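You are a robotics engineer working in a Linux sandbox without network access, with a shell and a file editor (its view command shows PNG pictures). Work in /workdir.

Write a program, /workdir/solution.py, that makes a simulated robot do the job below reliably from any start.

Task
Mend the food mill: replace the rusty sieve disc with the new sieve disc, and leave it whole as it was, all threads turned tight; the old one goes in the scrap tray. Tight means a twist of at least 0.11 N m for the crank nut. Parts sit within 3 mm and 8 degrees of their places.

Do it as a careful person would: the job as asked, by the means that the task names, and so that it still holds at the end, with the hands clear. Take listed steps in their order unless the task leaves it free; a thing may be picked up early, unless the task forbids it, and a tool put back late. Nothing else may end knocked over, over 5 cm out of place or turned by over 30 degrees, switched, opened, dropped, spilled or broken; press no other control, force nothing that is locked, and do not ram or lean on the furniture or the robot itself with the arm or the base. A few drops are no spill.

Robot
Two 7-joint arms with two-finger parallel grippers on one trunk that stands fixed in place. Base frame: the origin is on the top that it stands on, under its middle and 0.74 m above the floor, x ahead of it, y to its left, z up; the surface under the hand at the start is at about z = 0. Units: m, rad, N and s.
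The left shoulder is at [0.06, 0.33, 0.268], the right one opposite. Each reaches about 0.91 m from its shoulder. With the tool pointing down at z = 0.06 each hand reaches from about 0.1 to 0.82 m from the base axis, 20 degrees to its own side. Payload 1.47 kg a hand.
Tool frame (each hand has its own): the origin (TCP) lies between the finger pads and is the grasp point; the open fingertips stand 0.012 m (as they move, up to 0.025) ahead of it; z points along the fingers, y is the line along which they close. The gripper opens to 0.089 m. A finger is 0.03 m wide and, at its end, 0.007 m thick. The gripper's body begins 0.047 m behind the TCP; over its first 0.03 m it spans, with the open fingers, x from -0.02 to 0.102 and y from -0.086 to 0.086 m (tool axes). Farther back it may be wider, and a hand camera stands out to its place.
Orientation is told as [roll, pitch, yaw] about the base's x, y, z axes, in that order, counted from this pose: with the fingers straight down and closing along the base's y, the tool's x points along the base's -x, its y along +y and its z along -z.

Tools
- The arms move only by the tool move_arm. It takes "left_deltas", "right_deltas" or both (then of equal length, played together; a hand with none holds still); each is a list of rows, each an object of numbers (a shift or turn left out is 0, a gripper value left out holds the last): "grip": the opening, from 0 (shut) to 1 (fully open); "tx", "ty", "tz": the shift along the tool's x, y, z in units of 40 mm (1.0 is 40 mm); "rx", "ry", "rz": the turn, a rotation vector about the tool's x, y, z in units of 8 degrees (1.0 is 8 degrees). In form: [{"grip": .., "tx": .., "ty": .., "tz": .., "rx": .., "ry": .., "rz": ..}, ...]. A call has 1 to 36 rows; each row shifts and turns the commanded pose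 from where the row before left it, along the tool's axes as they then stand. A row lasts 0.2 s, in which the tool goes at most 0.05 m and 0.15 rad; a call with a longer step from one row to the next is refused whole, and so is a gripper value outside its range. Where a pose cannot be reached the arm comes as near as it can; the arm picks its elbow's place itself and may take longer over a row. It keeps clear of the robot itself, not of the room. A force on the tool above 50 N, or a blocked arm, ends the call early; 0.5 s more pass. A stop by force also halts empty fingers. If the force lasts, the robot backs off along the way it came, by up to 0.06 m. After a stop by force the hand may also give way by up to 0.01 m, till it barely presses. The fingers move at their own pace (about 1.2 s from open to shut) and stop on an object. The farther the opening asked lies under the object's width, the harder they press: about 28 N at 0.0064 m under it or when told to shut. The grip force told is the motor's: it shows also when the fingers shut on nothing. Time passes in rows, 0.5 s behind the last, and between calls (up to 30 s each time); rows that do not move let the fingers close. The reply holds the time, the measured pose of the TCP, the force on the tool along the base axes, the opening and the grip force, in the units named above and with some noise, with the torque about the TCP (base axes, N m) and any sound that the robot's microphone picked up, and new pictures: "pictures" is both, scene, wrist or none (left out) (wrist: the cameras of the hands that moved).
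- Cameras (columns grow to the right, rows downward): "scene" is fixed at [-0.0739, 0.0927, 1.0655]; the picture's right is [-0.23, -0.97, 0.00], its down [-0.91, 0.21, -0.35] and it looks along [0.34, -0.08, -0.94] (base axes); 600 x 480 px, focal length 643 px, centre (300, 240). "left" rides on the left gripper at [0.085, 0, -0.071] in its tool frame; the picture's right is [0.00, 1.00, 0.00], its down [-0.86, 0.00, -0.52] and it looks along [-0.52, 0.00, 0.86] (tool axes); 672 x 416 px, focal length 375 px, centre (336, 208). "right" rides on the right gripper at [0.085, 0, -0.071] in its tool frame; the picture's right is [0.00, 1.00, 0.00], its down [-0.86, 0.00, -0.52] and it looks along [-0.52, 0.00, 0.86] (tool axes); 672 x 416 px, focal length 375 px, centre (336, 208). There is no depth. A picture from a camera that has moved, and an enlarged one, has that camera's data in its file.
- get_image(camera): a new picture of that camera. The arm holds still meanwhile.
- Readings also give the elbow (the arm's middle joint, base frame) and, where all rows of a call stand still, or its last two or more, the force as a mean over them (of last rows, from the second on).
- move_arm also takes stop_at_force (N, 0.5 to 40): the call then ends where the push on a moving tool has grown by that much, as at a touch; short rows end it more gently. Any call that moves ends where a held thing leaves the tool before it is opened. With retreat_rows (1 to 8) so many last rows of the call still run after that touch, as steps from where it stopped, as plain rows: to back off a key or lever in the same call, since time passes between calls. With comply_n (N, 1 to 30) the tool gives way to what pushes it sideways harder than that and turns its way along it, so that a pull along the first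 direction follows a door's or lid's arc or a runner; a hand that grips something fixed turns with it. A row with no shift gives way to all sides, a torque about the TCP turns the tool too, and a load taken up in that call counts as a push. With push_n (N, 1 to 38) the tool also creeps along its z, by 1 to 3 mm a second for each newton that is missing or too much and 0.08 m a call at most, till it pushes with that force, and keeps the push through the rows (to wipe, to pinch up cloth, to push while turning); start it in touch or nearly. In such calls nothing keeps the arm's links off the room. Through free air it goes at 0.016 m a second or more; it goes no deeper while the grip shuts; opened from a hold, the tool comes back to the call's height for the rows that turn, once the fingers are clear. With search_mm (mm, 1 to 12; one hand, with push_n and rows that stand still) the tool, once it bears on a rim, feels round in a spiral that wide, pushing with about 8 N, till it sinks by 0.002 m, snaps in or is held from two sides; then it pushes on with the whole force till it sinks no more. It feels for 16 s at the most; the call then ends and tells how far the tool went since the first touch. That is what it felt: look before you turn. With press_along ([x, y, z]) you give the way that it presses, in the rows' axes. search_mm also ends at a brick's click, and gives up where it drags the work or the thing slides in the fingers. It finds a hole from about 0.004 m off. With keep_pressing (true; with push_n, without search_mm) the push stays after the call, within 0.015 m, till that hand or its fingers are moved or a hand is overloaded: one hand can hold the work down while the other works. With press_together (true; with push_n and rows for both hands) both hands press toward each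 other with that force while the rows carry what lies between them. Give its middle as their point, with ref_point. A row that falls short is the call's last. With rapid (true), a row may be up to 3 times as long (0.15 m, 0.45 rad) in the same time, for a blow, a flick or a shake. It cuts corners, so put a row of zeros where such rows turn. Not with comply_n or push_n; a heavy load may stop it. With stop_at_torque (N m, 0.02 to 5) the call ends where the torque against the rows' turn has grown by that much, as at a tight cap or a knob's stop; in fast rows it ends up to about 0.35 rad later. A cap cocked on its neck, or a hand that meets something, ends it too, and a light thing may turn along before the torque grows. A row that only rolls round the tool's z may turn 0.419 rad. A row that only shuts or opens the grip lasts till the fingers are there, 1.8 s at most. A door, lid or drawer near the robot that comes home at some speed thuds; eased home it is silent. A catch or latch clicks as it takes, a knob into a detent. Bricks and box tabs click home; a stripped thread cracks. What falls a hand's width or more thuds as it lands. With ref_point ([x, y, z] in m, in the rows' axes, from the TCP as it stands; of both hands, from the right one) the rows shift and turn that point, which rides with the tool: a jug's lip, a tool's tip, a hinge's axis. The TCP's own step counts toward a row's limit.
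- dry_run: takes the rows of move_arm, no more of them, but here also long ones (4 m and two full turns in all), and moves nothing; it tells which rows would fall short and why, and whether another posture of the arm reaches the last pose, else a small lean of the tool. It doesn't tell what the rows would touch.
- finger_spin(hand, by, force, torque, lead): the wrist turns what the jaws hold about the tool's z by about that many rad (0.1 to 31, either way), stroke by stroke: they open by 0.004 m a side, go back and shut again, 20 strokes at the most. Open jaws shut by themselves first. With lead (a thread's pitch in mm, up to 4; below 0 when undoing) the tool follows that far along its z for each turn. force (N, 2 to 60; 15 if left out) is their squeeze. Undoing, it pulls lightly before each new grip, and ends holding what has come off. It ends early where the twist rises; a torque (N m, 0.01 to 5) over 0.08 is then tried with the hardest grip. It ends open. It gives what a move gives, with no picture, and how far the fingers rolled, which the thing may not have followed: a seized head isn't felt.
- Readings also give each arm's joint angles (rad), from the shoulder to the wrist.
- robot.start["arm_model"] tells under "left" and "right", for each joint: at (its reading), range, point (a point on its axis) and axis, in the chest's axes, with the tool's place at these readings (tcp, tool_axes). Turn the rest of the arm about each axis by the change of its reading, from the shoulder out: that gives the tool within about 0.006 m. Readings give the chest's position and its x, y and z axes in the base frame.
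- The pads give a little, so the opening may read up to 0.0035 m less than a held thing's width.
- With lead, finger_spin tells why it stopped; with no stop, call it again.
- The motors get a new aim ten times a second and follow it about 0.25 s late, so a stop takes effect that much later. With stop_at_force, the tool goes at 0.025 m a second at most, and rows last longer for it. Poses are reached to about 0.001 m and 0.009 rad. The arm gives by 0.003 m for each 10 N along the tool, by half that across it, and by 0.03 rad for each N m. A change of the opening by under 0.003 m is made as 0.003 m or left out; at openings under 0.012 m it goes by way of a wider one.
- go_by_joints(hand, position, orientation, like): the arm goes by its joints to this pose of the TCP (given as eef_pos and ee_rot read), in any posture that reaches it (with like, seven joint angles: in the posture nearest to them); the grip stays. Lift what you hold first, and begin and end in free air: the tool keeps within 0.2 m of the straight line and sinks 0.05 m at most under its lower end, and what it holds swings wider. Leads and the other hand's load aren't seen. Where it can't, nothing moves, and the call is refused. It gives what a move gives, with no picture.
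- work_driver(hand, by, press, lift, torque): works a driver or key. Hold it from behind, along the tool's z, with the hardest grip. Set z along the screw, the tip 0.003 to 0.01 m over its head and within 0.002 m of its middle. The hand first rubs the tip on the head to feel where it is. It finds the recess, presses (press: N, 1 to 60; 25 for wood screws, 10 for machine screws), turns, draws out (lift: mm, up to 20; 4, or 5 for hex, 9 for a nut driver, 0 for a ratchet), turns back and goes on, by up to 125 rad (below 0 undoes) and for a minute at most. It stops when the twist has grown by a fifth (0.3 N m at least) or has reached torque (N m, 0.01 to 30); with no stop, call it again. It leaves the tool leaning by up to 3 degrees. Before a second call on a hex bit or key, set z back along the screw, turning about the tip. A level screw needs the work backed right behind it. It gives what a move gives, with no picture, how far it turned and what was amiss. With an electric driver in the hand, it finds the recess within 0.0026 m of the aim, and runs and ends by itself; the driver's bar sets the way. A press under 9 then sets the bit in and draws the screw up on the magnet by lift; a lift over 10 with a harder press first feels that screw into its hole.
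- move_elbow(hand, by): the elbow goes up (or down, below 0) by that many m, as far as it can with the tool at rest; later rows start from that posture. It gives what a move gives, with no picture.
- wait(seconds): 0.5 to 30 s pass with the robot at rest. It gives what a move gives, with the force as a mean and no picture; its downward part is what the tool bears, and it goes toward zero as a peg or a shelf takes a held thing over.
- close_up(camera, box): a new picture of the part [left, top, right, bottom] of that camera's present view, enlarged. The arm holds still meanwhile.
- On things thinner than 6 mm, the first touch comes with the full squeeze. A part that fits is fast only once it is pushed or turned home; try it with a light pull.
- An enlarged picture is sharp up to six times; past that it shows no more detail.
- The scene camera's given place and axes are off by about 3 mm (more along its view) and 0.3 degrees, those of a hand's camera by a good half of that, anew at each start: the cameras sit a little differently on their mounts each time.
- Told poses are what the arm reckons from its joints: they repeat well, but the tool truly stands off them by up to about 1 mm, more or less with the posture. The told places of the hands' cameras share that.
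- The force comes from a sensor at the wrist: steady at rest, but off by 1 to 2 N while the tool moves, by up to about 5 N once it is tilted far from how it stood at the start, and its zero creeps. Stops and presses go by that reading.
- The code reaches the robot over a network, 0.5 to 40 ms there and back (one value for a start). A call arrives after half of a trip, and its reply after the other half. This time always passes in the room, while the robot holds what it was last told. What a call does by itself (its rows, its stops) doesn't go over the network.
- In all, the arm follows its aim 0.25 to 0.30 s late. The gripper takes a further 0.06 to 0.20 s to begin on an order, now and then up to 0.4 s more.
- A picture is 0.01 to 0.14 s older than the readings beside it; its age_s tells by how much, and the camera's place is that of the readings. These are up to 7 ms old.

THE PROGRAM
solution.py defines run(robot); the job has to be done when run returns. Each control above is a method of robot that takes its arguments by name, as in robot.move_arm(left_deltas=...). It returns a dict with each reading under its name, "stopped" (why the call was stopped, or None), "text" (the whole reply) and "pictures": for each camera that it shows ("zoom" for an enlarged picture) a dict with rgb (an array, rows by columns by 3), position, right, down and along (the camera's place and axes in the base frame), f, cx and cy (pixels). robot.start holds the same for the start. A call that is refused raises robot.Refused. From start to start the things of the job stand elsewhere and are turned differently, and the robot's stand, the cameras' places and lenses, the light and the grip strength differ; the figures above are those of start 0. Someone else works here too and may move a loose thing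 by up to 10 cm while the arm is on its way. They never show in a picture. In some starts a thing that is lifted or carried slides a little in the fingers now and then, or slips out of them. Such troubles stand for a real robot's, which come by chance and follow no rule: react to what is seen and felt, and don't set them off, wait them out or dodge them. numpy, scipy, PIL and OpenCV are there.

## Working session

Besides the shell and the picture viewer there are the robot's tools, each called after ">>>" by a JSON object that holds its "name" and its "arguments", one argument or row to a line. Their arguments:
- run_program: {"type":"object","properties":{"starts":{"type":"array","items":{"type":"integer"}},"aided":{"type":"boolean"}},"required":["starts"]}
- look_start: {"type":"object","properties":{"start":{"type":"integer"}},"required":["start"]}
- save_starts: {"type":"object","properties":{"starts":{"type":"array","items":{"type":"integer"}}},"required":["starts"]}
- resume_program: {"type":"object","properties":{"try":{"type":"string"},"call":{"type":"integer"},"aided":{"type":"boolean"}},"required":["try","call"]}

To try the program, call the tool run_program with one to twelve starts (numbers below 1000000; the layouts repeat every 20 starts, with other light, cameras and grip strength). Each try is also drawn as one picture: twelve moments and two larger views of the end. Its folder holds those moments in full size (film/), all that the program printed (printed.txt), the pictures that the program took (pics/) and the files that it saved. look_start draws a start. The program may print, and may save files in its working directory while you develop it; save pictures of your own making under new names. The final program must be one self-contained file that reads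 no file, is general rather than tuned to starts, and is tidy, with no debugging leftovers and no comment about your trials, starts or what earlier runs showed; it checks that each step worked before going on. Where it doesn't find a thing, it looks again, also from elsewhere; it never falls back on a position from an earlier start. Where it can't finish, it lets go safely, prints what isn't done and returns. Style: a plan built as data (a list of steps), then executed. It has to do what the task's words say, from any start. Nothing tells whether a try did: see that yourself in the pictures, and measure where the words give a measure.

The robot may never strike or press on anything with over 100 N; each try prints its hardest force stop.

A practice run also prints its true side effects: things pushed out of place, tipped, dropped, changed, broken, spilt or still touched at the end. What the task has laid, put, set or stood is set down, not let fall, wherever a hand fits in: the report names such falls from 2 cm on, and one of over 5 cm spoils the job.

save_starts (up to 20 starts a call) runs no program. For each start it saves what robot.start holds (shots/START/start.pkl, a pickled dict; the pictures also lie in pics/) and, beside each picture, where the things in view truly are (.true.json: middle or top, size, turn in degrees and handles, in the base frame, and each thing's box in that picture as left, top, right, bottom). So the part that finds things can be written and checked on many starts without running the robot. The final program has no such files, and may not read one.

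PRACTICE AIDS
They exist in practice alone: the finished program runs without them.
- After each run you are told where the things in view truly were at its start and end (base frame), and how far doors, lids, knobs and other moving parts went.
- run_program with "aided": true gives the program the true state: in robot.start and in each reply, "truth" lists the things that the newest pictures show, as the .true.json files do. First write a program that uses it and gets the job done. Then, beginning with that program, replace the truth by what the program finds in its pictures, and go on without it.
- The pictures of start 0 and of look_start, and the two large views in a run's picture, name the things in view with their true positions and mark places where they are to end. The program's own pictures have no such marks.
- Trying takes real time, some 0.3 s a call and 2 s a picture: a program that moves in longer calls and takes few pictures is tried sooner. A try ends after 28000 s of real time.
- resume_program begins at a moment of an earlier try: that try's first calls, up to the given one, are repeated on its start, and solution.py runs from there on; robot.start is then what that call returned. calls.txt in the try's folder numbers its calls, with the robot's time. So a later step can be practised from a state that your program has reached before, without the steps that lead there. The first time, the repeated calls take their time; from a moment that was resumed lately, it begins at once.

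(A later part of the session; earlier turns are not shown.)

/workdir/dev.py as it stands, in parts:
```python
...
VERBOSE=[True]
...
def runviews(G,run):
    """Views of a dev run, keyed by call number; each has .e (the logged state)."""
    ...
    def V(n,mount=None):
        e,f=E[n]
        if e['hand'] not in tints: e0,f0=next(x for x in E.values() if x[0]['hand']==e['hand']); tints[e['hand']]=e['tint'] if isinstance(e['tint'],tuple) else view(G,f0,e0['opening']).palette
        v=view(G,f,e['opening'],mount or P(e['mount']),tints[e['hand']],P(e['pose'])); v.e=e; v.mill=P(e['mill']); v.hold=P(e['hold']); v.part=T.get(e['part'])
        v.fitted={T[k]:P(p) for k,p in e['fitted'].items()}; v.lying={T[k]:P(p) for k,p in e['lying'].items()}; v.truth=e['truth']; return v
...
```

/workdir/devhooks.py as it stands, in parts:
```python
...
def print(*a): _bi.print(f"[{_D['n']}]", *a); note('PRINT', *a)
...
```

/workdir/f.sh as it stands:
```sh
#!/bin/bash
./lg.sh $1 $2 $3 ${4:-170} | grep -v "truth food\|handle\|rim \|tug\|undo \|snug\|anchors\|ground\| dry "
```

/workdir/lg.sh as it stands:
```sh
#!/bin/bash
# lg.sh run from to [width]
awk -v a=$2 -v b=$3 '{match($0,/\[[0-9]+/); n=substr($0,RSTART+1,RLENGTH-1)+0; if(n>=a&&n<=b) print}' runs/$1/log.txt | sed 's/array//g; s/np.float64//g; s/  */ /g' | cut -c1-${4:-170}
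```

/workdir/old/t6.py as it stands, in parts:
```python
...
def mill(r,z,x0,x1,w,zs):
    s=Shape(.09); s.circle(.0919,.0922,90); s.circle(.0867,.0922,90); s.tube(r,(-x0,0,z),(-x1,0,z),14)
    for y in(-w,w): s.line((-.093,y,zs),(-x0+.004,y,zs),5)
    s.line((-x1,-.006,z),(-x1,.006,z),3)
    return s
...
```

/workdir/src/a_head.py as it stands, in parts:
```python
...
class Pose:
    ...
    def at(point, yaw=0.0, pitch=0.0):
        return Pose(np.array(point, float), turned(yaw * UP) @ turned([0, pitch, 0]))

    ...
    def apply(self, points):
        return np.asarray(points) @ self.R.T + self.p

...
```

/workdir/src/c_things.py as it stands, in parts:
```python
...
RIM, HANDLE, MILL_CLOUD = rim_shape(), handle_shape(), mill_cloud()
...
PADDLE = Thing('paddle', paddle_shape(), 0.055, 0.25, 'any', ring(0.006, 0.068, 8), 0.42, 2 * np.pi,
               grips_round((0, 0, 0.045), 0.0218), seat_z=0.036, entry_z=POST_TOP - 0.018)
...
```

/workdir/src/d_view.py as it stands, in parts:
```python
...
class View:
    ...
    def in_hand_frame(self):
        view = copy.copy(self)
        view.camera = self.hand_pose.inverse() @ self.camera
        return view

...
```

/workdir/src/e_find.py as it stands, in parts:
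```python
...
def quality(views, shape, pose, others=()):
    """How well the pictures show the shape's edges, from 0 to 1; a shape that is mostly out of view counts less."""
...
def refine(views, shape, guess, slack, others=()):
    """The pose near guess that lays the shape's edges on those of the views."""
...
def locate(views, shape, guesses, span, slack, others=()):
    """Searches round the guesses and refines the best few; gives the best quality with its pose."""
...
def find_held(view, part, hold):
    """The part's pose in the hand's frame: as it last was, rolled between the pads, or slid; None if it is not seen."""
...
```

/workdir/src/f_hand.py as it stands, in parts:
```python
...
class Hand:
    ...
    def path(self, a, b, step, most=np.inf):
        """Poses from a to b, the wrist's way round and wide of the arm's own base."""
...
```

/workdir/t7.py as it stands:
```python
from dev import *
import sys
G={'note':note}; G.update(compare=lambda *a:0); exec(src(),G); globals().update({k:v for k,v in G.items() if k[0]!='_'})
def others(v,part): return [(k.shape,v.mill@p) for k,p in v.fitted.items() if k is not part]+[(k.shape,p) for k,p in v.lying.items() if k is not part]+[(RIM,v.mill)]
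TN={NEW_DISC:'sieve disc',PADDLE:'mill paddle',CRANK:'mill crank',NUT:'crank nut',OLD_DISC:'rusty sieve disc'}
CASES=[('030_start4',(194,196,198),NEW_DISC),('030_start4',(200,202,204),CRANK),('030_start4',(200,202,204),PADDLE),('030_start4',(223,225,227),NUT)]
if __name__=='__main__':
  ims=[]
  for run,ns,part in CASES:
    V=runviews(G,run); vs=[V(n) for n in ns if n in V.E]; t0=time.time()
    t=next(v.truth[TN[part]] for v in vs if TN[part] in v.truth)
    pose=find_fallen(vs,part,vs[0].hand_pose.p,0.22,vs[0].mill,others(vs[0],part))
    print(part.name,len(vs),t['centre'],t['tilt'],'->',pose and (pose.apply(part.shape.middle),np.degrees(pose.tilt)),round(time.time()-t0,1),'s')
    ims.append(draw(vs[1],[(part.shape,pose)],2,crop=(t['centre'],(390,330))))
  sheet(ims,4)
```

```bash
cd /workdir && cat dev.py && grep -n "PRINT" runs/046_start28/log.txt | tail -40 | cut -c1-160; echo; grep -n "PRINT" runs/046_start34/log.txt | tail -30 | cut -c1-160
```

```text
import numpy as np, cv2, json, glob, os, pickle, time
from PIL import Image
np.set_printoptions(suppress=True,precision=4,linewidth=200)
def src(*names): return ''.join(open(f).read() for f in sorted(glob.glob('/workdir/src/*.py')) if not names or os.path.basename(f)[0] in names)
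VERBOSE=[True]
def note(*a):
    if VERBOSE[0]: print('     .',*[round(x,3) if isinstance(x,float) else x for x in a])
CAM=np.array([[0,1,0],[-0.8547,0,-0.5191],[-0.5191,0,0.8547]]).T
FLIP=np.diag([-1.,1,-1])
def loadpic(path):
    d=json.load(open(path[:-4]+'.json')); d['rgb']=np.array(Image.open(path).convert('RGB')); return d
def toolof(G,d):
    R=np.array([d['right'],d['down'],d['along']]).T@CAM.T
    return G['Pose'](np.array(d['position'])-R@np.array([0.0854,0,-0.0705]),R@FLIP)
def view(G,path,opening=0.05,mount=None,tint=None,hand=None):
    d=loadpic(path); v=G['View'](d,hand or toolof(G,d),opening,mount or G['Pose'](),tint); v.rgb=d['rgb']; return v
def draw(v,items,scale=1,fingers=False,crop=None):
    im=cv2.resize(v.rgb,None,fx=scale,fy=scale,interpolation=cv2.INTER_CUBIC)
    if fingers:
        e=cv2.resize(v.free,None,fx=scale,fy=scale,interpolation=cv2.INTER_NEAREST); e=cv2.morphologyEx(e,cv2.MORPH_GRADIENT,np.ones((2,2),np.uint8))>0; im[e]=(0,128,255)
    for k,it in enumerate(items):
        sh,pose=it[:2]
        if pose is None: continue
        p,t=v.edges(sh,pose,it[2] if len(it)>2 else ())
        if len(p)==0: continue
        for q in (v.project(pose.apply(p))+0.5)*scale-0.5: cv2.circle(im,(int(round(q[0]*16)),int(round(q[1]*16))),16,[(0,255,0),(255,0,255),(255,255,0),(0,255,255)][k%4],-1,cv2.LINE_AA,4)
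    if crop is not None:
        c=((v.project(np.array(crop[0]))+0.5)*scale).astype(int); w,h=crop[1]
        x=np.clip(c[0]-w//2,0,max(0,im.shape[1]-w)); y=np.clip(c[1]-h//2,0,max(0,im.shape[0]-h)); im=im[y:y+h,x:x+w]
    return im
def sheet(ims,cols,out='/workdir/a.png',scale=1):
    w=max(i.shape[1] for i in ims);h=max(i.shape[0] for i in ims)
    W=np.zeros((h*((len(ims)+cols-1)//cols),w*cols,3),np.uint8)
    for k,i in enumerate(ims): W[(k//cols)*h:(k//cols)*h+i.shape[0],(k%cols)*w:(k%cols)*w+i.shape[1]]=i
    if scale!=1: W=cv2.resize(W,None,fx=scale,fy=scale,interpolation=cv2.INTER_AREA)
    Image.fromarray(W).save(out)
def runviews(G,run):
    """Views of a dev run, keyed by call number; each has .e (the logged state)."""
    L=pickle.load(open(glob.glob(f'/workdir/runs/{run}/views.pkl')[0],'rb')); F=[f for f in sorted(glob.glob(f'/workdir/runs/{run}/pics/*.png')) if '/000_' not in f]
    P=lambda p: None if p is None else G['Pose'](*p)
    T={t.name:t for t in map(G.get,('TRAY','OLD_DISC','NEW_DISC','PADDLE','CRANK','NUT'))}
    cams=[toolof(G,json.load(open(f[:-4]+'.json'))) for f in F]; E={}; k=0; tints={}
    for e in L:
        while k<len(F) and (np.linalg.norm(cams[k].p-e['pose'][0])>0.004 or cams[k].angle_to(P(e['pose']))>0.03): k+=1
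        if k<len(F): E[e['n']]=(e,F[k]); k+=1
    def V(n,mount=None):
        e,f=E[n]
        if e['hand'] not in tints: e0,f0=next(x for x in E.values() if x[0]['hand']==e['hand']); tints[e['hand']]=e['tint'] if isinstance(e['tint'],tuple) else view(G,f0,e0['opening']).palette
        v=view(G,f,e['opening'],mount or P(e['mount']),tints[e['hand']],P(e['pose'])); v.e=e; v.mill=P(e['mill']); v.hold=P(e['hold']); v.part=T.get(e['part'])
        v.fitted={T[k]:P(p) for k,p in e['fitted'].items()}; v.lying={T[k]:P(p) for k,p in e['lying'].items()}; v.truth=e['truth']; return v
    V.ns=list(E); V.E=E
    return V
80:  [107 210s] PRINT drop 0 crank nut: the crank nut slipped out of the fingers
206:  [292 671s] PRINT CYCLE OK crank nut
251:  [384 822s] PRINT drop 1 crank nut: the crank does not go onto the post
287:  [453 925s] PRINT drop 1 crank nut: the crank does not go onto the post
323:  [516 1017s] PRINT drop 1 crank nut: the crank does not go onto the post
359:  [578 1111s] PRINT drop 1 crank nut: the crank does not go onto the post
395:  [643 1206s] PRINT drop 1 crank nut: the crank does not go onto the post
431:  [709 1306s] PRINT drop 1 crank nut: the crank does not go onto the post
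467:  [781 1415s] PRINT drop 1 crank nut: the crank does not go onto the post
503:  [843 1506s] PRINT drop 1 crank nut: the crank does not go onto the post
539:  [908 1601s] PRINT drop 1 crank nut: the crank does not go onto the post
551:  [926 1638s] PRINT Not done: drop 1 crank nut; drop 2 crank nut; drop 3 crank; drop 4 crank; drop 5 paddle; drop 6 paddle; drop 7 paddle; drop 8 rusty siev

78:  [103 204s] PRINT drop 0 crank nut: the crank nut slipped out of the fingers
291:  [464 1125s] PRINT CYCLE OK crank nut
331:  [534 1252s] PRINT drop 1 crank nut: the crank nut slipped out of the fingers
411:  [694 1646s] PRINT CYCLE OK crank nut
435:  [750 1741s] PRINT drop 2 crank nut: the crank nut is not where it was expected
440:  [759 1759s] PRINT drop 2 crank nut: the crank nut is not where it was expected
445:  [768 1776s] PRINT drop 2 crank nut: the crank nut is not where it was expected
450:  [777 1794s] PRINT drop 2 crank nut: the crank nut is not where it was expected
455:  [786 1811s] PRINT drop 2 crank nut: the crank nut is not where it was expected
460:  [795 1828s] PRINT drop 2 crank nut: the crank nut is not where it was expected
465:  [804 1846s] PRINT drop 2 crank nut: the crank nut is not where it was expected
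470:  [813 1863s] PRINT drop 2 crank nut: the crank nut is not where it was expected
475:  [822 1881s] PRINT drop 2 crank nut: the crank nut is not where it was expected
478:  [828 1897s] PRINT Not done: drop 2 crank nut; drop 3 crank; drop 4 crank; drop 5 paddle; drop 6 paddle; drop 7 paddle; drop 8 rusty sieve disc; drop 9 rus
```

```bash
cd /workdir && ./f.sh 046_start28 290 460 200 | head -70; echo ------; ./f.sh 046_start34 640 765 200
```

```text
 [292 671s] fallen crank nut 0.75x306@(0.188,-0.599,0.001)/2 0.54x378@(0.187,-0.599,0.020)/177 0.00x0@(0.385,-0.196,0.109)/0
 [292 671s] truth crank nut err mm [0.8 1. 0.6] yaw 127.1 74.0 tilt 1.7 0 at [0.187, -0.6, 0.009]
 [292 671s] ===== drop 0 crank nut
 [292 671s] PRINT CYCLE OK crank nut
 [292 671s] ===== drop 1 crank nut
 [293 671s] chosen right 0.0007 126 0 [ 0.3513 -0.5296 0.064 ] [0. 0. 0.] 1.2785
 [297 681s] standing paddle [(0.21, ([ 0.363, -0.524, 0. ]), 1.0), (0.14, ([ 0.259, -0.48 , 0. ]), 1.0), (0.64, ([ 0.368, -0.526, 0. ]), 1.0), (0.23, ([ 0.21 , -0.583, 0. ]), 0.0)]
 [297 681s] truth paddle err mm [1. 0.4 0. ] yaw 129.7 -109.0 tilt 0.0 0 at [0.364, -0.535, 0.034]
 [298 681s] chosen right 0.0097 126 0 [ 0.3679 -0.5261 0.064 ] [0. 0. 0.] 0.7598
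 [303 690s] standing paddle [(0.62, ([ 0.368, -0.526, 0. ]), 1.0)]
 [303 690s] truth paddle err mm [1. 0.2 0. ] yaw 129.8 -109.0 tilt 0.0 0 at [0.364, -0.535, 0.034]
 [306 695s] near paddle 0.5846 [ 367.9 -526.1 0. ] 129.7271 [ 0. 0. -0.] 1
 [306 695s] truth paddle err mm [1. 0.4 0. ] yaw 129.7 -109.0 tilt 0.0 0 at [0.364, -0.535, 0.034]
 [311 707s] held paddle 0.5239 [ 1. -0.5 -64.1] [ 0.1429 0.0397 -0. ] 0.2264 | 0.4999 [ 0. -0.6 -62.9] [ 0.0094 -0.6595 0. ] 0.493
 [311 707s] truth paddle err mm [ 1. 1. -0.] yaw -72.8 48.0 tilt 0.3 0 at [0.393, -0.189, 0.181]
 [318 719s] enter [ 0.3849 -0.1959 0.1694] [ 0.3851 -0.1965 0.1001]
 [321 726s] down -0.0006 [-0.7, 0.1, -0.3]
 [324 729s] near paddle 0.5904 [ 385.6 -195.5 36.6] -71.8682 [ 0.3429 0.1584 -0. ] 1
 [324 729s] truth paddle err mm [0.7 1.2 0.6] yaw -71.9 48.0 tilt 0.4 0 at [0.391, -0.19, 0.07]
 [325 729s] chosen right 0.0602 2 0 [ 0.1981 -0.0615 0.028 ] [0. 0. 0.] 2.6065
 [329 741s] standing crank [(0.85, ([ 0.198, -0.061, 0. ]), 1.0)]
 [329 741s] truth crank err mm [-0.1 1.2 -0.2] yaw -86.5 -86.0 tilt 0.0 0 at [0.2, -0.094, 0.017]
 [332 745s] near crank 0.8461 [197.8 -60.9 0. ] -86.3532 [ 0. 0. -0.] 1
 [332 745s] truth crank err mm [-0.2 1.4 -0.2] yaw -86.4 -86.0 tilt 0.0 0 at [0.2, -0.094, 0.017]
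 [336 752s] held crank 0.834 [ 1.2 0.7 -28.4] [-0.1969 0.0858 -0. ] -0.9134 | 0.8041 [ 0.7 0.8 -28.2] [-0.1437 0.8151 -0. ] -1.0328
 [336 752s] truth crank err mm [0.5 1.9 0.3] yaw -72.7 -72.0 tilt 0.4 0 at [0.396, -0.228, 0.163]
 [336 752s] near paddle 0.5822 [ 385.3 -195. 36. ] -72.5184 [0. 0. 0.] 1
 [336 752s] truth paddle err mm [0.4 1.7 0. ] yaw -72.5 48.0 tilt 0.0 0 at [0.391, -0.19, 0.07]
 [343 764s] enter [ 0.3848 -0.194 0.136 ] [ 0.3842 -0.194 0.1224]
 [344 766s] stalled 0.0002 [-0.6, 0.1, 0.1]
 [350 774s] enter [ 0.3839 -0.1942 0.1365] [ 0.3844 -0.1946 0.1224]
 [351 775s] stalled 0.0002 [-0.6, -0.1, -0.1]
 [357 783s] enter [ 0.3843 -0.1938 0.1362] [ 0.384 -0.1935 0.1224]
 [358 785s] stalled 0.0002 [-0.9, 0.3, 0.1]
 [364 793s] enter [ 0.385 -0.1943 0.1362] [ 0.3847 -0.1938 0.1224]
 [365 795s] stalled -0.0 [-0.9, 0.3, 0.1]
 [371 803s] enter [ 0.3832 -0.1947 0.1359] [ 0.3836 -0.1942 0.1224]
 [372 805s] stalled 0.0002 [-0.7, 0.0, 0.1]
 [376 810s] enter [ 0.3847 -0.195 0.1364] [ 0.3845 -0.1952 0.1224]
 [377 812s] stalled -0.0 [-0.6, 0.2, 0.1]
 [383 820s] enter [ 0.384 -0.1928 0.1362] [ 0.3838 -0.1929 0.1224]
 [384 822s] stalled 0.0001 [-0.8, 0.2, 0.0]
 [384 822s] PRINT drop 1 crank nut: the crank does not go onto the post
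 [385 824s] spot [ 0.21 -0.08 0. ] 0.333
 [386 824s] chosen right 0.0145 35 0 [ 0.1802 -0.0706 0.0284] [ 0.1957 -0.0886 -0. ] 1.4565
 [390 831s] held crank 0.8401 [ 1.1 0.7 -28. ] [-0.2362 0.9601 0. ] 0.3814 | 0.8405 [ 1.3 0.7 -28.1] [-0.2417 0.9169 0. ] 0.386
 [390 831s] truth crank err mm [-1.3 1.5 0.6] yaw -18.5 -18.0 tilt 1.0 1 at [0.213, -0.081, 0.107]
 [391 831s] chosen right 0.0246 35 0 [ 0.1986 -0.0506 0.0279] [ 0.229 -0.9619 -0. ] 2.3299
 [397 847s] contact True 0.0003 0.2964
 [400 850s] standing crank [(0.84, ([ 0.2 , -0.052, 0. ]), 1.0)]
 [400 850s] truth crank err mm [ 0.5 0.9 -0.2] yaw -70.6 -70.0 tilt 0.0 0 at [0.21, -0.083, 0.017]
 [400 850s] ===== drop 1 crank nut
 [401 850s] chosen right 0.008 2 0 [ 0.2 -0.0522 0.028 ] [ 0. 0. -0.] 2.3357
 [404 853s] standing crank [(0.83, ([ 0.2 , -0.052, 0. ]), 1.0)]
 [404 853s] truth crank err mm [ 0.5 1. -0.2] yaw -70.5 -70.0 tilt 0.0 0 at [0.21, -0.083, 0.017]
 [408 859s] near crank 0.8541 [199.7 -52.3 0. ] -70.4942 [0. 0. 0.] 1
 [408 859s] truth crank err mm [ 0.3 0.8 -0.2] yaw -70.5 -70.0 tilt 0.0 0 at [0.21, -0.083, 0.017]
 [412 866s] held crank 0.8304 [ 0.1 0.2 -28.5] [0.3506 0.3623 0. ] 0.1458 | 0.8321 [ -0.1 0.2 -28.4] [0.3512 0.3717 0. ] 0.1543
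 [412 866s] truth crank err mm [-0.6 1. -0.5] yaw -72.1 -72.0 tilt 0.4 0 at [0.396, -0.227, 0.164]
 [412 866s] near paddle 0.5629 [ 385.1 -195.1 36. ] -72.2076 [0. 0. 0.] 1
 [412 866s] truth paddle err mm [0.1 1.6 0. ] yaw -72.2 48.0 tilt 0.0 0 at [0.391, -0.19, 0.07]
 [418 876s] enter [ 0.3849 -0.1953 0.1366] [ 0.385 -0.1948 0.1225]
 [419 877s] stalled 0.0005 [-0.4, 0.3, 0.2]
 [423 883s] enter [ 0.385 -0.1953 0.1369] [ 0.3852 -0.1954 0.1225]
 [424 884s] stalled 0.0003 [-0.7, 0.1, 0.3]
 [427 888s] enter [ 0.385 -0.1943 0.1363] [ 0.3848 -0.1943 0.1225]
 [428 890s] stalled 0.0003 [-0.3, 0.5, 0.1]
 [431 894s] enter [ 0.3857 -0.1948 0.1362] [ 0.3856 -0.1947 0.1225]
 [432 896s] stalled 0.0004 [-0.7, 0.3, 0.2]
 [438 904s] enter [ 0.385 -0.1951 0.1363] [ 0.3845 -0.195 0.1225]
------
 [657 1541s] fallen paddle 0.69x507@(0.412,-0.201,0.000)/1 0.14x203@(0.292,-0.065,0.054)/79 0.11x189@(0.283,-0.033,0.039)/80
 [657 1541s] truth paddle err mm [ 0.7 -0.5 0.2] yaw -125.6 -125.0 tilt 0.5 0 at [0.406, -0.208, 0.034]
 [668 1575s] fallen crank nut 0.53x314@(0.227,-0.021,0.031)/2 0.52x318@(0.227,-0.021,0.051)/176 -0.51x122@(0.279,0.202,0.022)/128
 [668 1575s] truth crank nut err mm [-0.2 0.2 -4.4] yaw -25.4 52.0 tilt 1.9 180 at [0.227, -0.021, 0.044]
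 [668 1575s] none right 0 0 0
 [675 1599s] none left 0 0 0
 [676 1599s] chosen right 1.9054 11 0 [ 0.2296 -0.0287 0.0615] [-1.8 0.5 0. ] 2.3991
 [683 1628s] spot [ 0.49 -0.47 0. ] 0.5835
 [684 1628s] chosen right 0.0012 35 0 [ 0.4831 -0.4759 0.0301] [ 0.2206 -0.3971 0. ] 2.0826
 [688 1636s] held crank nut 0.4368 [-10.1 0.4 -30. ] [-0.2753 -0.0074 0. ] -0.001 | 0.5054 [-15.7 0.3 -23.9] [8.6 7.2 0. ] 0.0203
 [688 1636s] truth crank nut err mm [5. 3.6 2.6] yaw -87.0 -10.0 tilt 10.8 178 at [0.49, -0.47, 0.102]
 [689 1636s] chosen right 0.0295 105 0 [ 0.4817 -0.4768 0.0279] [ 0.2 -11.2 -0. ] 2.0797
 [691 1643s] contact True 0.0024 0.185
 [694 1646s] standing crank nut [(0.47, ([ 0.489, -0.471, 0. ]), 1.0), (0.46, ([ 0.489, -0.471, 0. ]), 1.0), (0.38, ([ 0.397, -0.391, 0. ]), 0.16666666666666666), (0.17, ([ 0.367, -0.448, 0. ]), 0.083
 [694 1646s] ===== drop 1 crank nut
 [694 1646s] PRINT CYCLE OK crank nut
 [694 1646s] ===== drop 2 crank nut
 [695 1646s] chosen right 0.0375 126 0 [ 0.4118 -0.2011 0.064 ] [ 0. 0. -0.] 1.7947
 [704 1662s] standing paddle [(0.77, ([ 0.412, -0.201, 0. ]), 1.0)]
 [707 1666s] near paddle 0.7144 [ 411.8 -200.9 0. ] -125.4407 [0. 0. 0.] 1
 [714 1677s] held paddle 0.6873 [ -0.8 0.4 -64.6] [-0.2237 0.3223 0. ] 0.2855 | 0.6819 [ -1. 0.4 -64.3] [-0.1598 0.203 -0. ] 0.2597
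 [715 1681s] enter [ 0.2423 -0.0552 0.1689] [ 0.2425 -0.055 0.1006]
 [718 1688s] down -0.0002 [0.1, -0.7, 0.9]
 [721 1691s] near paddle 0.7295 [242.2 -54.9 36.2] -91.3395 [ 0.1544 -0.2605 0. ] 1
 [722 1691s] chosen right 0.0013 2 0 [ 0.3908 -0.3922 0.028 ] [ 0. 0. -0.] 1.7338
 [726 1700s] standing crank [(0.84, ([ 0.391, -0.392, 0. ]), 1.0)]
 [729 1705s] near crank 0.8628 [ 391.9 -392.2 0. ] -110.2005 [0. 0. 0.] 1
 [733 1713s] held crank 0.7859 [ -0.2 0.9 -28.7] [ 0.0069 0.2806 -0. ] -0.7321 | 0.7983 [ 0.1 0.8 -29. ] [-0.008 0.2273 -0. ] -0.7145
 [733 1713s] near paddle 0.7333 [242.5 -54.7 36. ] -91.3817 [ 0. 0. -0.] 1
 [735 1718s] enter [ 0.2418 -0.0547 0.1365] [ 0.2416 -0.0548 0.1227]
 [738 1722s] down -0.0001 [-0.2, -0.9, 1.2]
 [742 1727s] near crank 0.722 [242.6 -55. 94.7] -87.3282 [ 0.2 9.4 -0. ] 1
 [743 1727s] chosen right 0.0009 42 0 [ 0.4893 -0.471 0.0275] [0. 0. 0.] 2.2414
 [747 1736s] standing crank nut [(0.52, ([ 0.489, -0.472, 0. ]), 1.0), (0.52, ([ 0.489, -0.472, 0. ]), 1.0)]
 [750 1741s] near crank nut 0.2907 [ 489.7 -471.6 0. ] -86.6025 [0. 0. 0.] 1
 [750 1741s] PRINT drop 2 crank nut: the crank nut is not where it was expected
 [751 1748s] ===== drop 2 crank nut
 [752 1748s] chosen right 0.0 42 0 [ 0.4892 -0.4718 0.0275] [0. 0. 0.] 2.2396
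 [756 1754s] standing crank nut [(0.49, ([ 0.489, -0.472, 0. ]), 1.0), (0.48, ([ 0.489, -0.472, 0. ]), 1.0)]
 [759 1759s] near crank nut 0.2761 [ 489.7 -471.7 0. ] -86.6025 [0. 0. 0.] 1
 [759 1759s] PRINT drop 2 crank nut: the crank nut is not where it was expected
 [760 1765s] ===== drop 2 crank nut
 [761 1765s] chosen right 0.0 42 0 [ 0.4891 -0.4718 0.0275] [0. 0. 0.] 2.2395
 [765 1771s] standing crank nut [(0.52, ([ 0.489, -0.472, 0. ]), 1.0), (0.52, ([ 0.489, -0.472, 0. ]), 1.0)]
```

```bash
cd /workdir && cat > t19.py <<'EOF'
from t7 import *
VERBOSE[0]=False
runs=sorted(os.path.basename(d) for d in glob.glob('runs/04[46]_start*'))
turns=[Pose.at((0,0,0),a) for a in (0,2*np.pi/3,-2*np.pi/3)]
out=[]
for run in runs:
    try: V=runviews(G,run)
    except Exception as e: print(run,e); continue
    k=0
    for n in V.ns:
        e=V.E[n][0]
        if 'mill paddle' not in e['truth'] or e['mount'] is None: continue
        t=e['truth']['mill paddle']
        if t['tilt']>5: continue
        held=e['part']=='paddle'
        if not held and 'paddle' not in e['lying'] and not ('paddle' in e['fitted'] and 'crank' not in e['fitted']): continue
        if np.linalg.norm(np.array(t['centre'])-e['pose'][0])>0.17: continue
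        k+=1
        if k>14: break
        v=V(n)
        a=np.radians(t['yaw']); true=Pose.at(np.array(t['centre'])-Pose.at((0,0,0),a).apply((0.009,0,0.034)),a)
        oth=[] if held else [(k2.shape,v.mill@p) for k2,p in v.fitted.items() if k2 is not PADDLE]+[(RIM,v.mill)]+([(v.part.shape,v.hand_pose@v.hold)] if v.part else [])
        sl=(0.003,0.003,0.002,0.02,0.02,0.1)
        best=locate([v],PADDLE.shape,[true],(0.003,0.003,0),sl,oth)[1]
        q=[quality([v],PADDLE.shape,refine([v],PADDLE.shape,best@T,sl,oth),oth) for T in turns]
        kind='held' if held else 'lying' if 'paddle' in e['lying'] else 'fitted'
        out.append((kind,q[0]-max(q[1:])))
        print(run,n,kind,round(np.linalg.norm(np.array(t['centre'])-e['pose'][0]),3),np.round(q,2),round(q[0]-max(q[1:]),3))
for kind in ('held','lying','fitted'):
    d=np.array([x for k,x in out if k==kind]); print(kind,len(d),np.percentile(d,[0,5,25,50,100]).round(3))
EOF
export OMP_NUM_THREADS=1 OPENBLAS_NUM_THREADS=1; time python3 t19.py | tail -130
```

```text
044_start12 list index out of range
046_start23 316 fitted 0.105 [0.75 0.64 0.61] 0.108
046_start23 319 fitted 0.032 [0.7  0.55 0.55] 0.154
046_start23 326 held 0.033 [0.7  0.54 0.53] 0.156
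046_start23 552 lying 0.086 [0.75 0.62 0.62] 0.124
046_start23 555 lying 0.031 [0.71 0.55 0.55] 0.16
046_start23 559 held 0.03 [0.68 0.48 0.47] 0.199
046_start23 580 fitted 0.106 [0.73 0.62 0.6 ] 0.11
046_start23 592 fitted 0.102 [0.49 0.45 0.48] 0.019
046_start23 792 fitted 0.105 [0.69 0.55 0.52] 0.14
046_start23 795 fitted 0.032 [0.67 0.5  0.49] 0.164
046_start23 802 held 0.033 [0.75 0.56 0.53] 0.193
046_start25 228 fitted 0.105 [0.71 0.56 0.58] 0.132
046_start25 231 fitted 0.033 [0.7  0.52 0.54] 0.16
046_start25 238 held 0.033 [0.71 0.51 0.54] 0.171
046_start25 296 lying 0.086 [0.74 0.6  0.62] 0.123
046_start25 299 lying 0.031 [0.72 0.57 0.57] 0.151
046_start25 303 held 0.03 [0.75 0.58 0.56] 0.175
046_start25 327 fitted 0.106 [0.68 0.59 0.58] 0.094
046_start25 340 fitted 0.101 [0.42 0.39 0.4 ] 0.017
046_start25 413 fitted 0.106 [0.7  0.55 0.56] 0.14
046_start25 416 fitted 0.031 [0.72 0.56 0.56] 0.159
046_start25 423 held 0.031 [0.7  0.51 0.55] 0.148
046_start25 623 lying 0.086 [0.76 0.61 0.62] 0.142
046_start25 626 lying 0.032 [0.76 0.59 0.59] 0.167
046_start25 630 held 0.032 [0.72 0.56 0.56] 0.164
046_start28 171 fitted 0.106 [0.71 0.59 0.59] 0.12
046_start28 174 fitted 0.032 [0.67 0.57 0.55] 0.096
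046_start28 181 held 0.032 [0.7  0.52 0.51] 0.179
046_start28 297 lying 0.087 [0.76 0.63 0.64] 0.121
046_start28 303 lying 0.085 [0.75 0.61 0.61] 0.141
046_start28 306 lying 0.031 [0.73 0.56 0.59] 0.138
046_start28 311 held 0.031 [0.67 0.47 0.53] 0.138
046_start28 336 fitted 0.105 [0.71 0.59 0.58] 0.112
046_start28 412 fitted 0.106 [0.68 0.56 0.56] 0.116
046_start28 476 fitted 0.105 [0.71 0.6  0.58] 0.104
046_start28 544 fitted 0.104 [0.71 0.6  0.59] 0.108
046_start28 601 fitted 0.106 [0.68 0.58 0.58] 0.097
046_start28 670 fitted 0.106 [0.68 0.57 0.56] 0.11
046_start28 736 fitted 0.105 [0.7  0.58 0.58] 0.117
046_start29 220 fitted 0.105 [0.7  0.6  0.61] 0.094
046_start29 234 fitted 0.101 [0.4  0.4  0.41] -0.009
046_start29 388 fitted 0.106 [0.73 0.58 0.6 ] 0.129
046_start29 391 fitted 0.03 [0.69 0.53 0.55] 0.143
046_start29 402 held 0.031 [0.73 0.51 0.54] 0.19
046_start29 475 lying 0.085 [0.76 0.62 0.59] 0.141
046_start29 478 lying 0.031 [0.74 0.56 0.58] 0.159
046_start29 486 held 0.031 [0.76 0.54 0.54] 0.218
046_start29 505 fitted 0.107 [0.71 0.63 0.62] 0.085
046_start29 519 fitted 0.102 [0.44 0.41 0.43] 0.005
046_start29 670 fitted 0.106 [0.65 0.5  0.5 ] 0.149
046_start29 673 fitted 0.03 [0.6  0.44 0.43] 0.164
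046_start29 680 held 0.031 [0.65 0.47 0.42] 0.176
046_start29 875 lying 0.085 [0.73 0.58 0.59] 0.135
046_start31 176 fitted 0.106 [0.75 0.6  0.62] 0.134
046_start31 180 fitted 0.03 [0.66 0.52 0.52] 0.136
046_start31 187 held 0.031 [0.64 0.49 0.5 ] 0.139
046_start31 243 lying 0.085 [0.74 0.58 0.58] 0.16
046_start31 246 lying 0.032 [0.72 0.55 0.54] 0.169
046_start31 250 held 0.032 [0.74 0.54 0.53] 0.202
046_start31 272 fitted 0.105 [0.71 0.59 0.6 ] 0.115
046_start31 284 fitted 0.102 [0.46 0.41 0.44] 0.015
046_start31 360 fitted 0.105 [0.74 0.6  0.57] 0.139
046_start31 363 fitted 0.032 [0.69 0.54 0.53] 0.146
046_start31 370 held 0.032 [0.76 0.56 0.52] 0.209
046_start31 518 lying 0.086 [0.76 0.61 0.6 ] 0.154
046_start31 521 lying 0.031 [0.74 0.56 0.53] 0.186
046_start31 525 held 0.031 [0.76 0.55 0.5 ] 0.204
046_start34 307 fitted 0.105 [0.72 0.58 0.61] 0.113
046_start34 310 fitted 0.032 [0.63 0.48 0.5 ] 0.131
046_start34 320 held 0.032 [0.73 0.51 0.54] 0.193
046_start34 473 lying 0.085 [0.74 0.59 0.59] 0.151
046_start34 476 lying 0.032 [0.72 0.55 0.57] 0.158
046_start34 484 held 0.032 [0.74 0.53 0.55] 0.19
046_start34 505 fitted 0.108 [0.7  0.57 0.58] 0.125
046_start34 518 fitted 0.102 [0.43 0.38 0.39] 0.036
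046_start34 609 fitted 0.105 [0.71 0.61 0.59] 0.104
046_start34 612 fitted 0.031 [0.73 0.56 0.56] 0.17
046_start34 623 held 0.032 [0.75 0.55 0.53] 0.2
held 19 [0.138 0.139 0.167 0.19  0.218]
lying 18 [0.121 0.122 0.139 0.151 0.186]
fitted 41 [-0.009  0.015  0.097  0.116  0.17 ]
real	0m15.286s
user	0m13.539s
sys	0m0.475s
```

```bash
cd /workdir && cat > t20.py <<'EOF'
from t7 import *
VERBOSE[0]=False
runs=sorted(os.path.basename(d) for d in glob.glob('runs/04[46]_start*'))
for run in runs:
    try: V=runviews(G,run)
    except Exception as e: print(run,e); continue
    for n in V.ns:
        e=V.E[n][0]
        if e['part'] not in ('crank nut',): continue
        v=V(n); part=v.part; t=e['truth'].get(TN[part])
        views=[v.in_hand_frame()]
        h=find_held(v,part,v.hold)
        if h is None: print(run,n,'none',t and t['tilt']); continue
        q0=quality(views,part.shape,h)
        h2=find_held(v,part,h@part.overturned)
        q1=quality(views,part.shape,h2) if h2 else 0
        h3=refine(views,part.shape,h@part.overturned,(0.003,0.0005,0.003,0.01,0.06,0)); q3=quality(views,part.shape,h3)
        print(run,n,'true tilt',t and t['tilt'],'seen tilt',round(np.degrees((v.hand_pose@h).tilt)),'q',round(q0,2),'flipped: full',round(q1,2),h2 and round(np.degrees((v.hand_pose@h2).tilt)),'refine only',round(q3,2))
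EOF
export OMP_NUM_THREADS=1 OPENBLAS_NUM_THREADS=1; time python3 t20.py | tail -130
```

```text
044_start12 list index out of range
046_start23 89 true tilt 0 seen tilt 0 q 0.73 flipped: full 0.46 169 refine only 0.15
046_start23 532 true tilt 37 seen tilt 39 q 0.67 flipped: full 0.47 131 refine only 0.28
046_start25 83 true tilt 0 seen tilt 0 q 0.69 flipped: full 0.4 169 refine only 0.14
046_start25 145 true tilt 45 seen tilt 46 q 0.47 flipped: full 0 None refine only 0.12
046_start25 274 true tilt 1 seen tilt 0 q 0.8 flipped: full 0.56 173 refine only 0.47
046_start25 590 true tilt 40 seen tilt 41 q 0.56 flipped: full 0 None refine only 0.26
046_start28 87 true tilt 2 seen tilt 2 q 0.67 flipped: full 0.45 172 refine only 0.13
046_start28 213 true tilt 131 seen tilt 133 q 0.63 flipped: full 0.49 47 refine only 0.22
046_start28 250 true tilt 84 seen tilt 92 q 0.52 flipped: full 0.63 88 refine only 0.72
046_start28 278 true tilt 9 seen tilt 9 q 0.78 flipped: full 0.59 174 refine only 0.52
046_start29 88 true tilt 0 seen tilt 0 q 0.66 flipped: full 0.46 169 refine only 0.11
046_start29 194 true tilt 2 seen tilt 0 q 0.66 flipped: full 0.44 172 refine only 0.38
046_start29 453 true tilt 1 seen tilt 0 q 0.6 flipped: full 0.42 176 refine only 0.32
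046_start29 620 true tilt 5 seen tilt 3 q 0.64 flipped: full 0.56 178 refine only 0.45
046_start31 85 true tilt 0 seen tilt 0 q 0.64 flipped: full 0 None refine only 0.09
046_start31 224 true tilt 3 seen tilt 4 q 0.66 flipped: full 0.52 179 refine only 0.49
046_start31 499 true tilt 32 seen tilt 32 q 0.77 flipped: full 0.4 163 refine only 0.13
046_start31 683 true tilt 109 seen tilt 110 q 0.54 flipped: full 0.46 69 refine only 0.13
046_start34 84 true tilt 0 seen tilt 0 q 0.64 flipped: full 0.41 179 refine only 0.13
046_start34 446 true tilt 41 seen tilt 41 q 0.79 flipped: full 0 None refine only 0.14
046_start34 688 true tilt 178 seen tilt 11 q 0.51 flipped: full 0.57 179 refine only 0.22
real	0m6.410s
user	0m6.072s
sys	0m0.180s
```

```bash
cd /workdir && sed -i "s/if e\['part'\] not in ('crank nut',): continue/if e['part'] not in ('crank','rusty sieve disc','new sieve disc'): continue/; s/print(run,n,'true/print(run,n,part.name,'true/" t20.py && export OMP_NUM_THREADS=1 OPENBLAS_NUM_THREADS=1; time python3 t20.py | tail -70
```

```text
044_start12 list index out of range
046_start23 219 crank true tilt 1 seen tilt 1 q 0.7 flipped: full 0.6 174 refine only 0.2
046_start23 580 crank true tilt 3 seen tilt 2 q 0.74 flipped: full 0 None refine only 0.18
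046_start23 708 crank true tilt 1 seen tilt 0 q 0.8 flipped: full 0.58 177 refine only 0.24
046_start25 200 crank true tilt 0 seen tilt 0 q 0.83 flipped: full 0.55 176 refine only 0.24
046_start25 327 crank true tilt 0 seen tilt 0 q 0.78 flipped: full 0.65 178 refine only 0.26
046_start25 384 crank true tilt 1 seen tilt 0 q 0.82 flipped: full 0.58 177 refine only 0.27
046_start25 682 crank true tilt 2 seen tilt 1 q 0.7 flipped: full 0 None refine only 0.16
046_start25 740 crank true tilt 4 seen tilt 4 q 0.8 flipped: full 0 None refine only 0.43
046_start28 148 crank true tilt 1 seen tilt 0 q 0.78 flipped: full 0.55 177 refine only 0.22
046_start28 336 crank true tilt 0 seen tilt 0 q 0.83 flipped: full 0.63 178 refine only 0.22
046_start28 390 crank true tilt 1 seen tilt 1 q 0.84 flipped: full 0.62 178 refine only 0.37
046_start28 412 crank true tilt 0 seen tilt 0 q 0.83 flipped: full 0.64 179 refine only 0.26
046_start28 459 crank true tilt 1 seen tilt 1 q 0.75 flipped: full 0.57 178 refine only 0.24
046_start28 476 crank true tilt 0 seen tilt 0 q 0.85 flipped: full 0.58 178 refine only 0.24
046_start28 522 crank true tilt 3 seen tilt 3 q 0.8 flipped: full 0.54 170 refine only 0.31
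046_start28 544 crank true tilt 0 seen tilt 0 q 0.86 flipped: full 0.56 179 refine only 0.26
046_start28 584 crank true tilt 3 seen tilt 3 q 0.75 flipped: full 0.57 176 refine only 0.3
046_start28 601 crank true tilt 0 seen tilt 0 q 0.83 flipped: full 0.58 178 refine only 0.25
046_start28 649 crank true tilt 10 seen tilt 10 q 0.74 flipped: full 0 None refine only 0.17
046_start28 670 crank true tilt 0 seen tilt 0 q 0.82 flipped: full 0.65 179 refine only 0.22
046_start28 715 crank true tilt 7 seen tilt 7 q 0.79 flipped: full 0.55 171 refine only 0.29
046_start28 736 crank true tilt 0 seen tilt 0 q 0.83 flipped: full 0.59 177 refine only 0.24
046_start28 787 crank true tilt 1 seen tilt 1 q 0.79 flipped: full 0.57 174 refine only 0.22
046_start28 805 crank true tilt 4 seen tilt 4 q 0.82 flipped: full 0.62 170 refine only 0.31
046_start28 849 crank true tilt 1 seen tilt 1 q 0.79 flipped: full 0.58 177 refine only 0.31
046_start28 866 crank true tilt 0 seen tilt 1 q 0.81 flipped: full 0.64 178 refine only 0.24
046_start28 914 crank true tilt 1 seen tilt 1 q 0.81 flipped: full 0.6 178 refine only 0.38
046_start29 151 crank true tilt 0 seen tilt 0 q 0.7 flipped: full 0.52 178 refine only 0.23
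046_start29 220 crank true tilt 0 seen tilt 1 q 0.71 flipped: full 0.58 174 refine only 0.21
046_start29 296 crank true tilt 1 seen tilt 1 q 0.69 flipped: full 0 None refine only 0.21
046_start29 505 crank true tilt 0 seen tilt 0 q 0.73 flipped: full 0.61 178 refine only 0.21
046_start29 576 crank true tilt 1 seen tilt 1 q 0.7 flipped: full 0.56 178 refine only 0.25
046_start29 761 crank true tilt 95 seen tilt 97 q 0.52 flipped: full 0 None refine only 0.04
046_start29 853 none 69
046_start31 148 crank true tilt 0 seen tilt 1 q 0.74 flipped: full 0.6 174 refine only 0.18
046_start31 272 crank true tilt 0 seen tilt 0 q 0.67 flipped: full 0.55 179 refine only 0.16
046_start31 332 crank true tilt 1 seen tilt 1 q 0.65 flipped: full 0.56 178 refine only 0.19
046_start31 547 crank true tilt 0 seen tilt 0 q 0.71 flipped: full 0.57 179 refine only 0.18
046_start31 606 crank true tilt 2 seen tilt 1 q 0.68 flipped: full 0.6 178 refine only 0.19
046_start31 770 crank true tilt 1 seen tilt 1 q 0.6 flipped: full 0 None refine only 0.32
046_start34 241 crank true tilt 1 seen tilt 0 q 0.69 flipped: full 0 None refine only 0.25
046_start34 505 crank true tilt 0 seen tilt 1 q 0.67 flipped: full 0 None refine only 0.14
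046_start34 568 crank true tilt 1 seen tilt 1 q 0.86 flipped: full 0.66 177 refine only 0.27
046_start34 733 crank true tilt None seen tilt 0 q 0.79 flipped: full 0.57 178 refine only 0.19
real	1m19.291s
user	1m17.449s
sys	0m0.283s
```

```bash
cd /workdir && cat yaws.py; ls runs/045_start100; for d in runs/04[0]_start*; do echo $d; done | head -3; python3 yaws.py 045 2>&1 | tail -15
```

```text
import sys,glob,pickle,numpy as np,re
for r in sys.argv[1:]:
  for d in sorted(glob.glob(f'/workdir/runs/{r}*')):
    try: L=pickle.load(open(d+'/views.pkl','rb'))
    except Exception: continue
    log=open(d+'/log.txt').read(); marks=[(int(m[1]),m[2]) for m in re.finditer(r'\[(\d+) \d+s\] ===== (.*)',log)]
    rel=lambda e,k:(e['truth'][k]['yaw']-e['truth']['food mill bowl']['yaw']) if k in e['truth'] and 'food mill bowl' in e['truth'] else None
    out=[]
    for k in ('mill paddle','mill crank'):
        y0=next((rel(e,k) for e in L if rel(e,k) is not None),None); s=k[5:]+':'
        for aim in ('put the crank back','start the crank nut','check that'):
            n=[n for n,a in marks if a.startswith(aim)]
            if not n or y0 is None: continue
            es=[e for e in L if rel(e,k) is not None and (e['n']>n[-1] if aim!='put the crank back' else False)] if aim=='check that' else [e for e in L if rel(e,k) is not None and e['n']<=n[-1]][::-1]
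            if es and not (k=='mill crank' and aim=='put the crank back'): s+=f" {(rel(es[0],k)-y0+180)%360-180:+.0f}"
        out.append(s)
    b=[e['truth']['food mill bowl'] for e in L if 'food mill bowl' in e['truth']]
    print(d[-11:],*out,'| bowl', b and (round(b[-1]['yaw']-b[0]['yaw']), np.round((np.array(b[-1]['centre'])-b[0]['centre'])*1e3)))
calls.txt
film
film.png
pics
printed.txt
solution.py
runs/040_start61
runs/040_start62
runs/040_start67
```

```bash
cd /workdir && python3 yaws.py 035 037 040 044 2>&1 | tail -40
```

```text
035_start11 paddle: +2 +3 +1 crank: +3 +0 | bowl (0, array([ 1., -1.,  0.]))
035_start12 paddle: -8 -8 -12 crank: -8 -13 | bowl (-1, array([ 7., -1.,  0.]))
035_start18 paddle: -11 -11 -14 crank: -11 -16 | bowl (-1, array([-2., -2.,  0.]))
035_start20 paddle: +2 +2 -2 crank: +2 -3 | bowl (-3, array([-2., -5.,  0.]))
035_start21 paddle: +2 +1 -1 crank: +1 -2 | bowl (-1, array([-2.,  3.,  0.]))
035_start22 paddle: +1 +1 -3 crank: +1 -5 | bowl (-1, array([-2., -2.,  0.]))
035_start23 paddle: +2 +1 -2 crank: +2 -3 | bowl (-2, array([-3., -1.,  0.]))
/035_start7 paddle: +3 +3 +0 crank: +3 -1 | bowl (-6, array([ 0., -1.,  0.]))
037_start40 paddle: +0 +1 -1 crank: +1 -3 | bowl (1, array([-3., -3.,  0.]))
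037_start41 paddle: -1 -1 -4 crank: -1 -6 | bowl (-1, array([ 0., -1.,  0.]))
037_start43 paddle: -9 +4 +3 crank: +4 +1 | bowl (1, array([2., 2., 0.]))
037_start44 paddle: +0 +1 -2 crank: +1 -3 | bowl (-1, array([-3.,  0.,  0.]))
037_start45 paddle: +1 +0 -1 crank: +0 -2 | bowl (-3, array([4., 0., 0.]))
037_start46 paddle: +4 +3 +2 crank: +3 +0 | bowl (-4, array([7., 3., 0.]))
037_start48 paddle: +0 +1 -1 crank: +1 -3 | bowl (-1, array([0., 0., 0.]))
037_start57 paddle: +2 +2 -3 crank: +1 -4 | bowl (0, array([-4.,  0.,  0.]))
040_start61 paddle: +0 +0 -3 crank: +0 -4 | bowl (1, array([-2.,  3.,  0.]))
040_start62 paddle: crank: | bowl (4, array([-4.,  1.,  0.]))
040_start67 paddle: +0 +0 -2 crank: -1 -3 | bowl (-1, array([3., 5., 0.]))
040_start70 paddle: +0 +1 -3 crank: +1 -5 | bowl (-1, array([1., 0., 0.]))
040_start71 paddle: +1 +1 -2 crank: +1 -3 | bowl (0, array([0., 1., 0.]))
040_start72 paddle: -11 +0 -3 crank: -1 -6 | bowl (-2, array([-2., -2.,  0.]))
040_start73 paddle: +1 +3 +0 crank: +3 -1 | bowl (-2, array([-1., -2.,  0.]))
040_start74 paddle: crank: | bowl (-1, array([0., 0., 0.]))
040_start75 paddle: +7 +4 -1 crank: +3 -1 | bowl (-3, array([-3., -4.,  0.]))
040_start76 paddle: +1 +1 -3 crank: +1 -4 | bowl (2, array([-2.,  0.,  0.]))
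040_start78 paddle: -1 +2 -1 crank: +2 -2 | bowl (-1, array([-1., -1.,  0.]))
040_start79 paddle: +0 +0 -2 crank: +0 -4 | bowl (0, array([ 0., -3.,  0.]))
```

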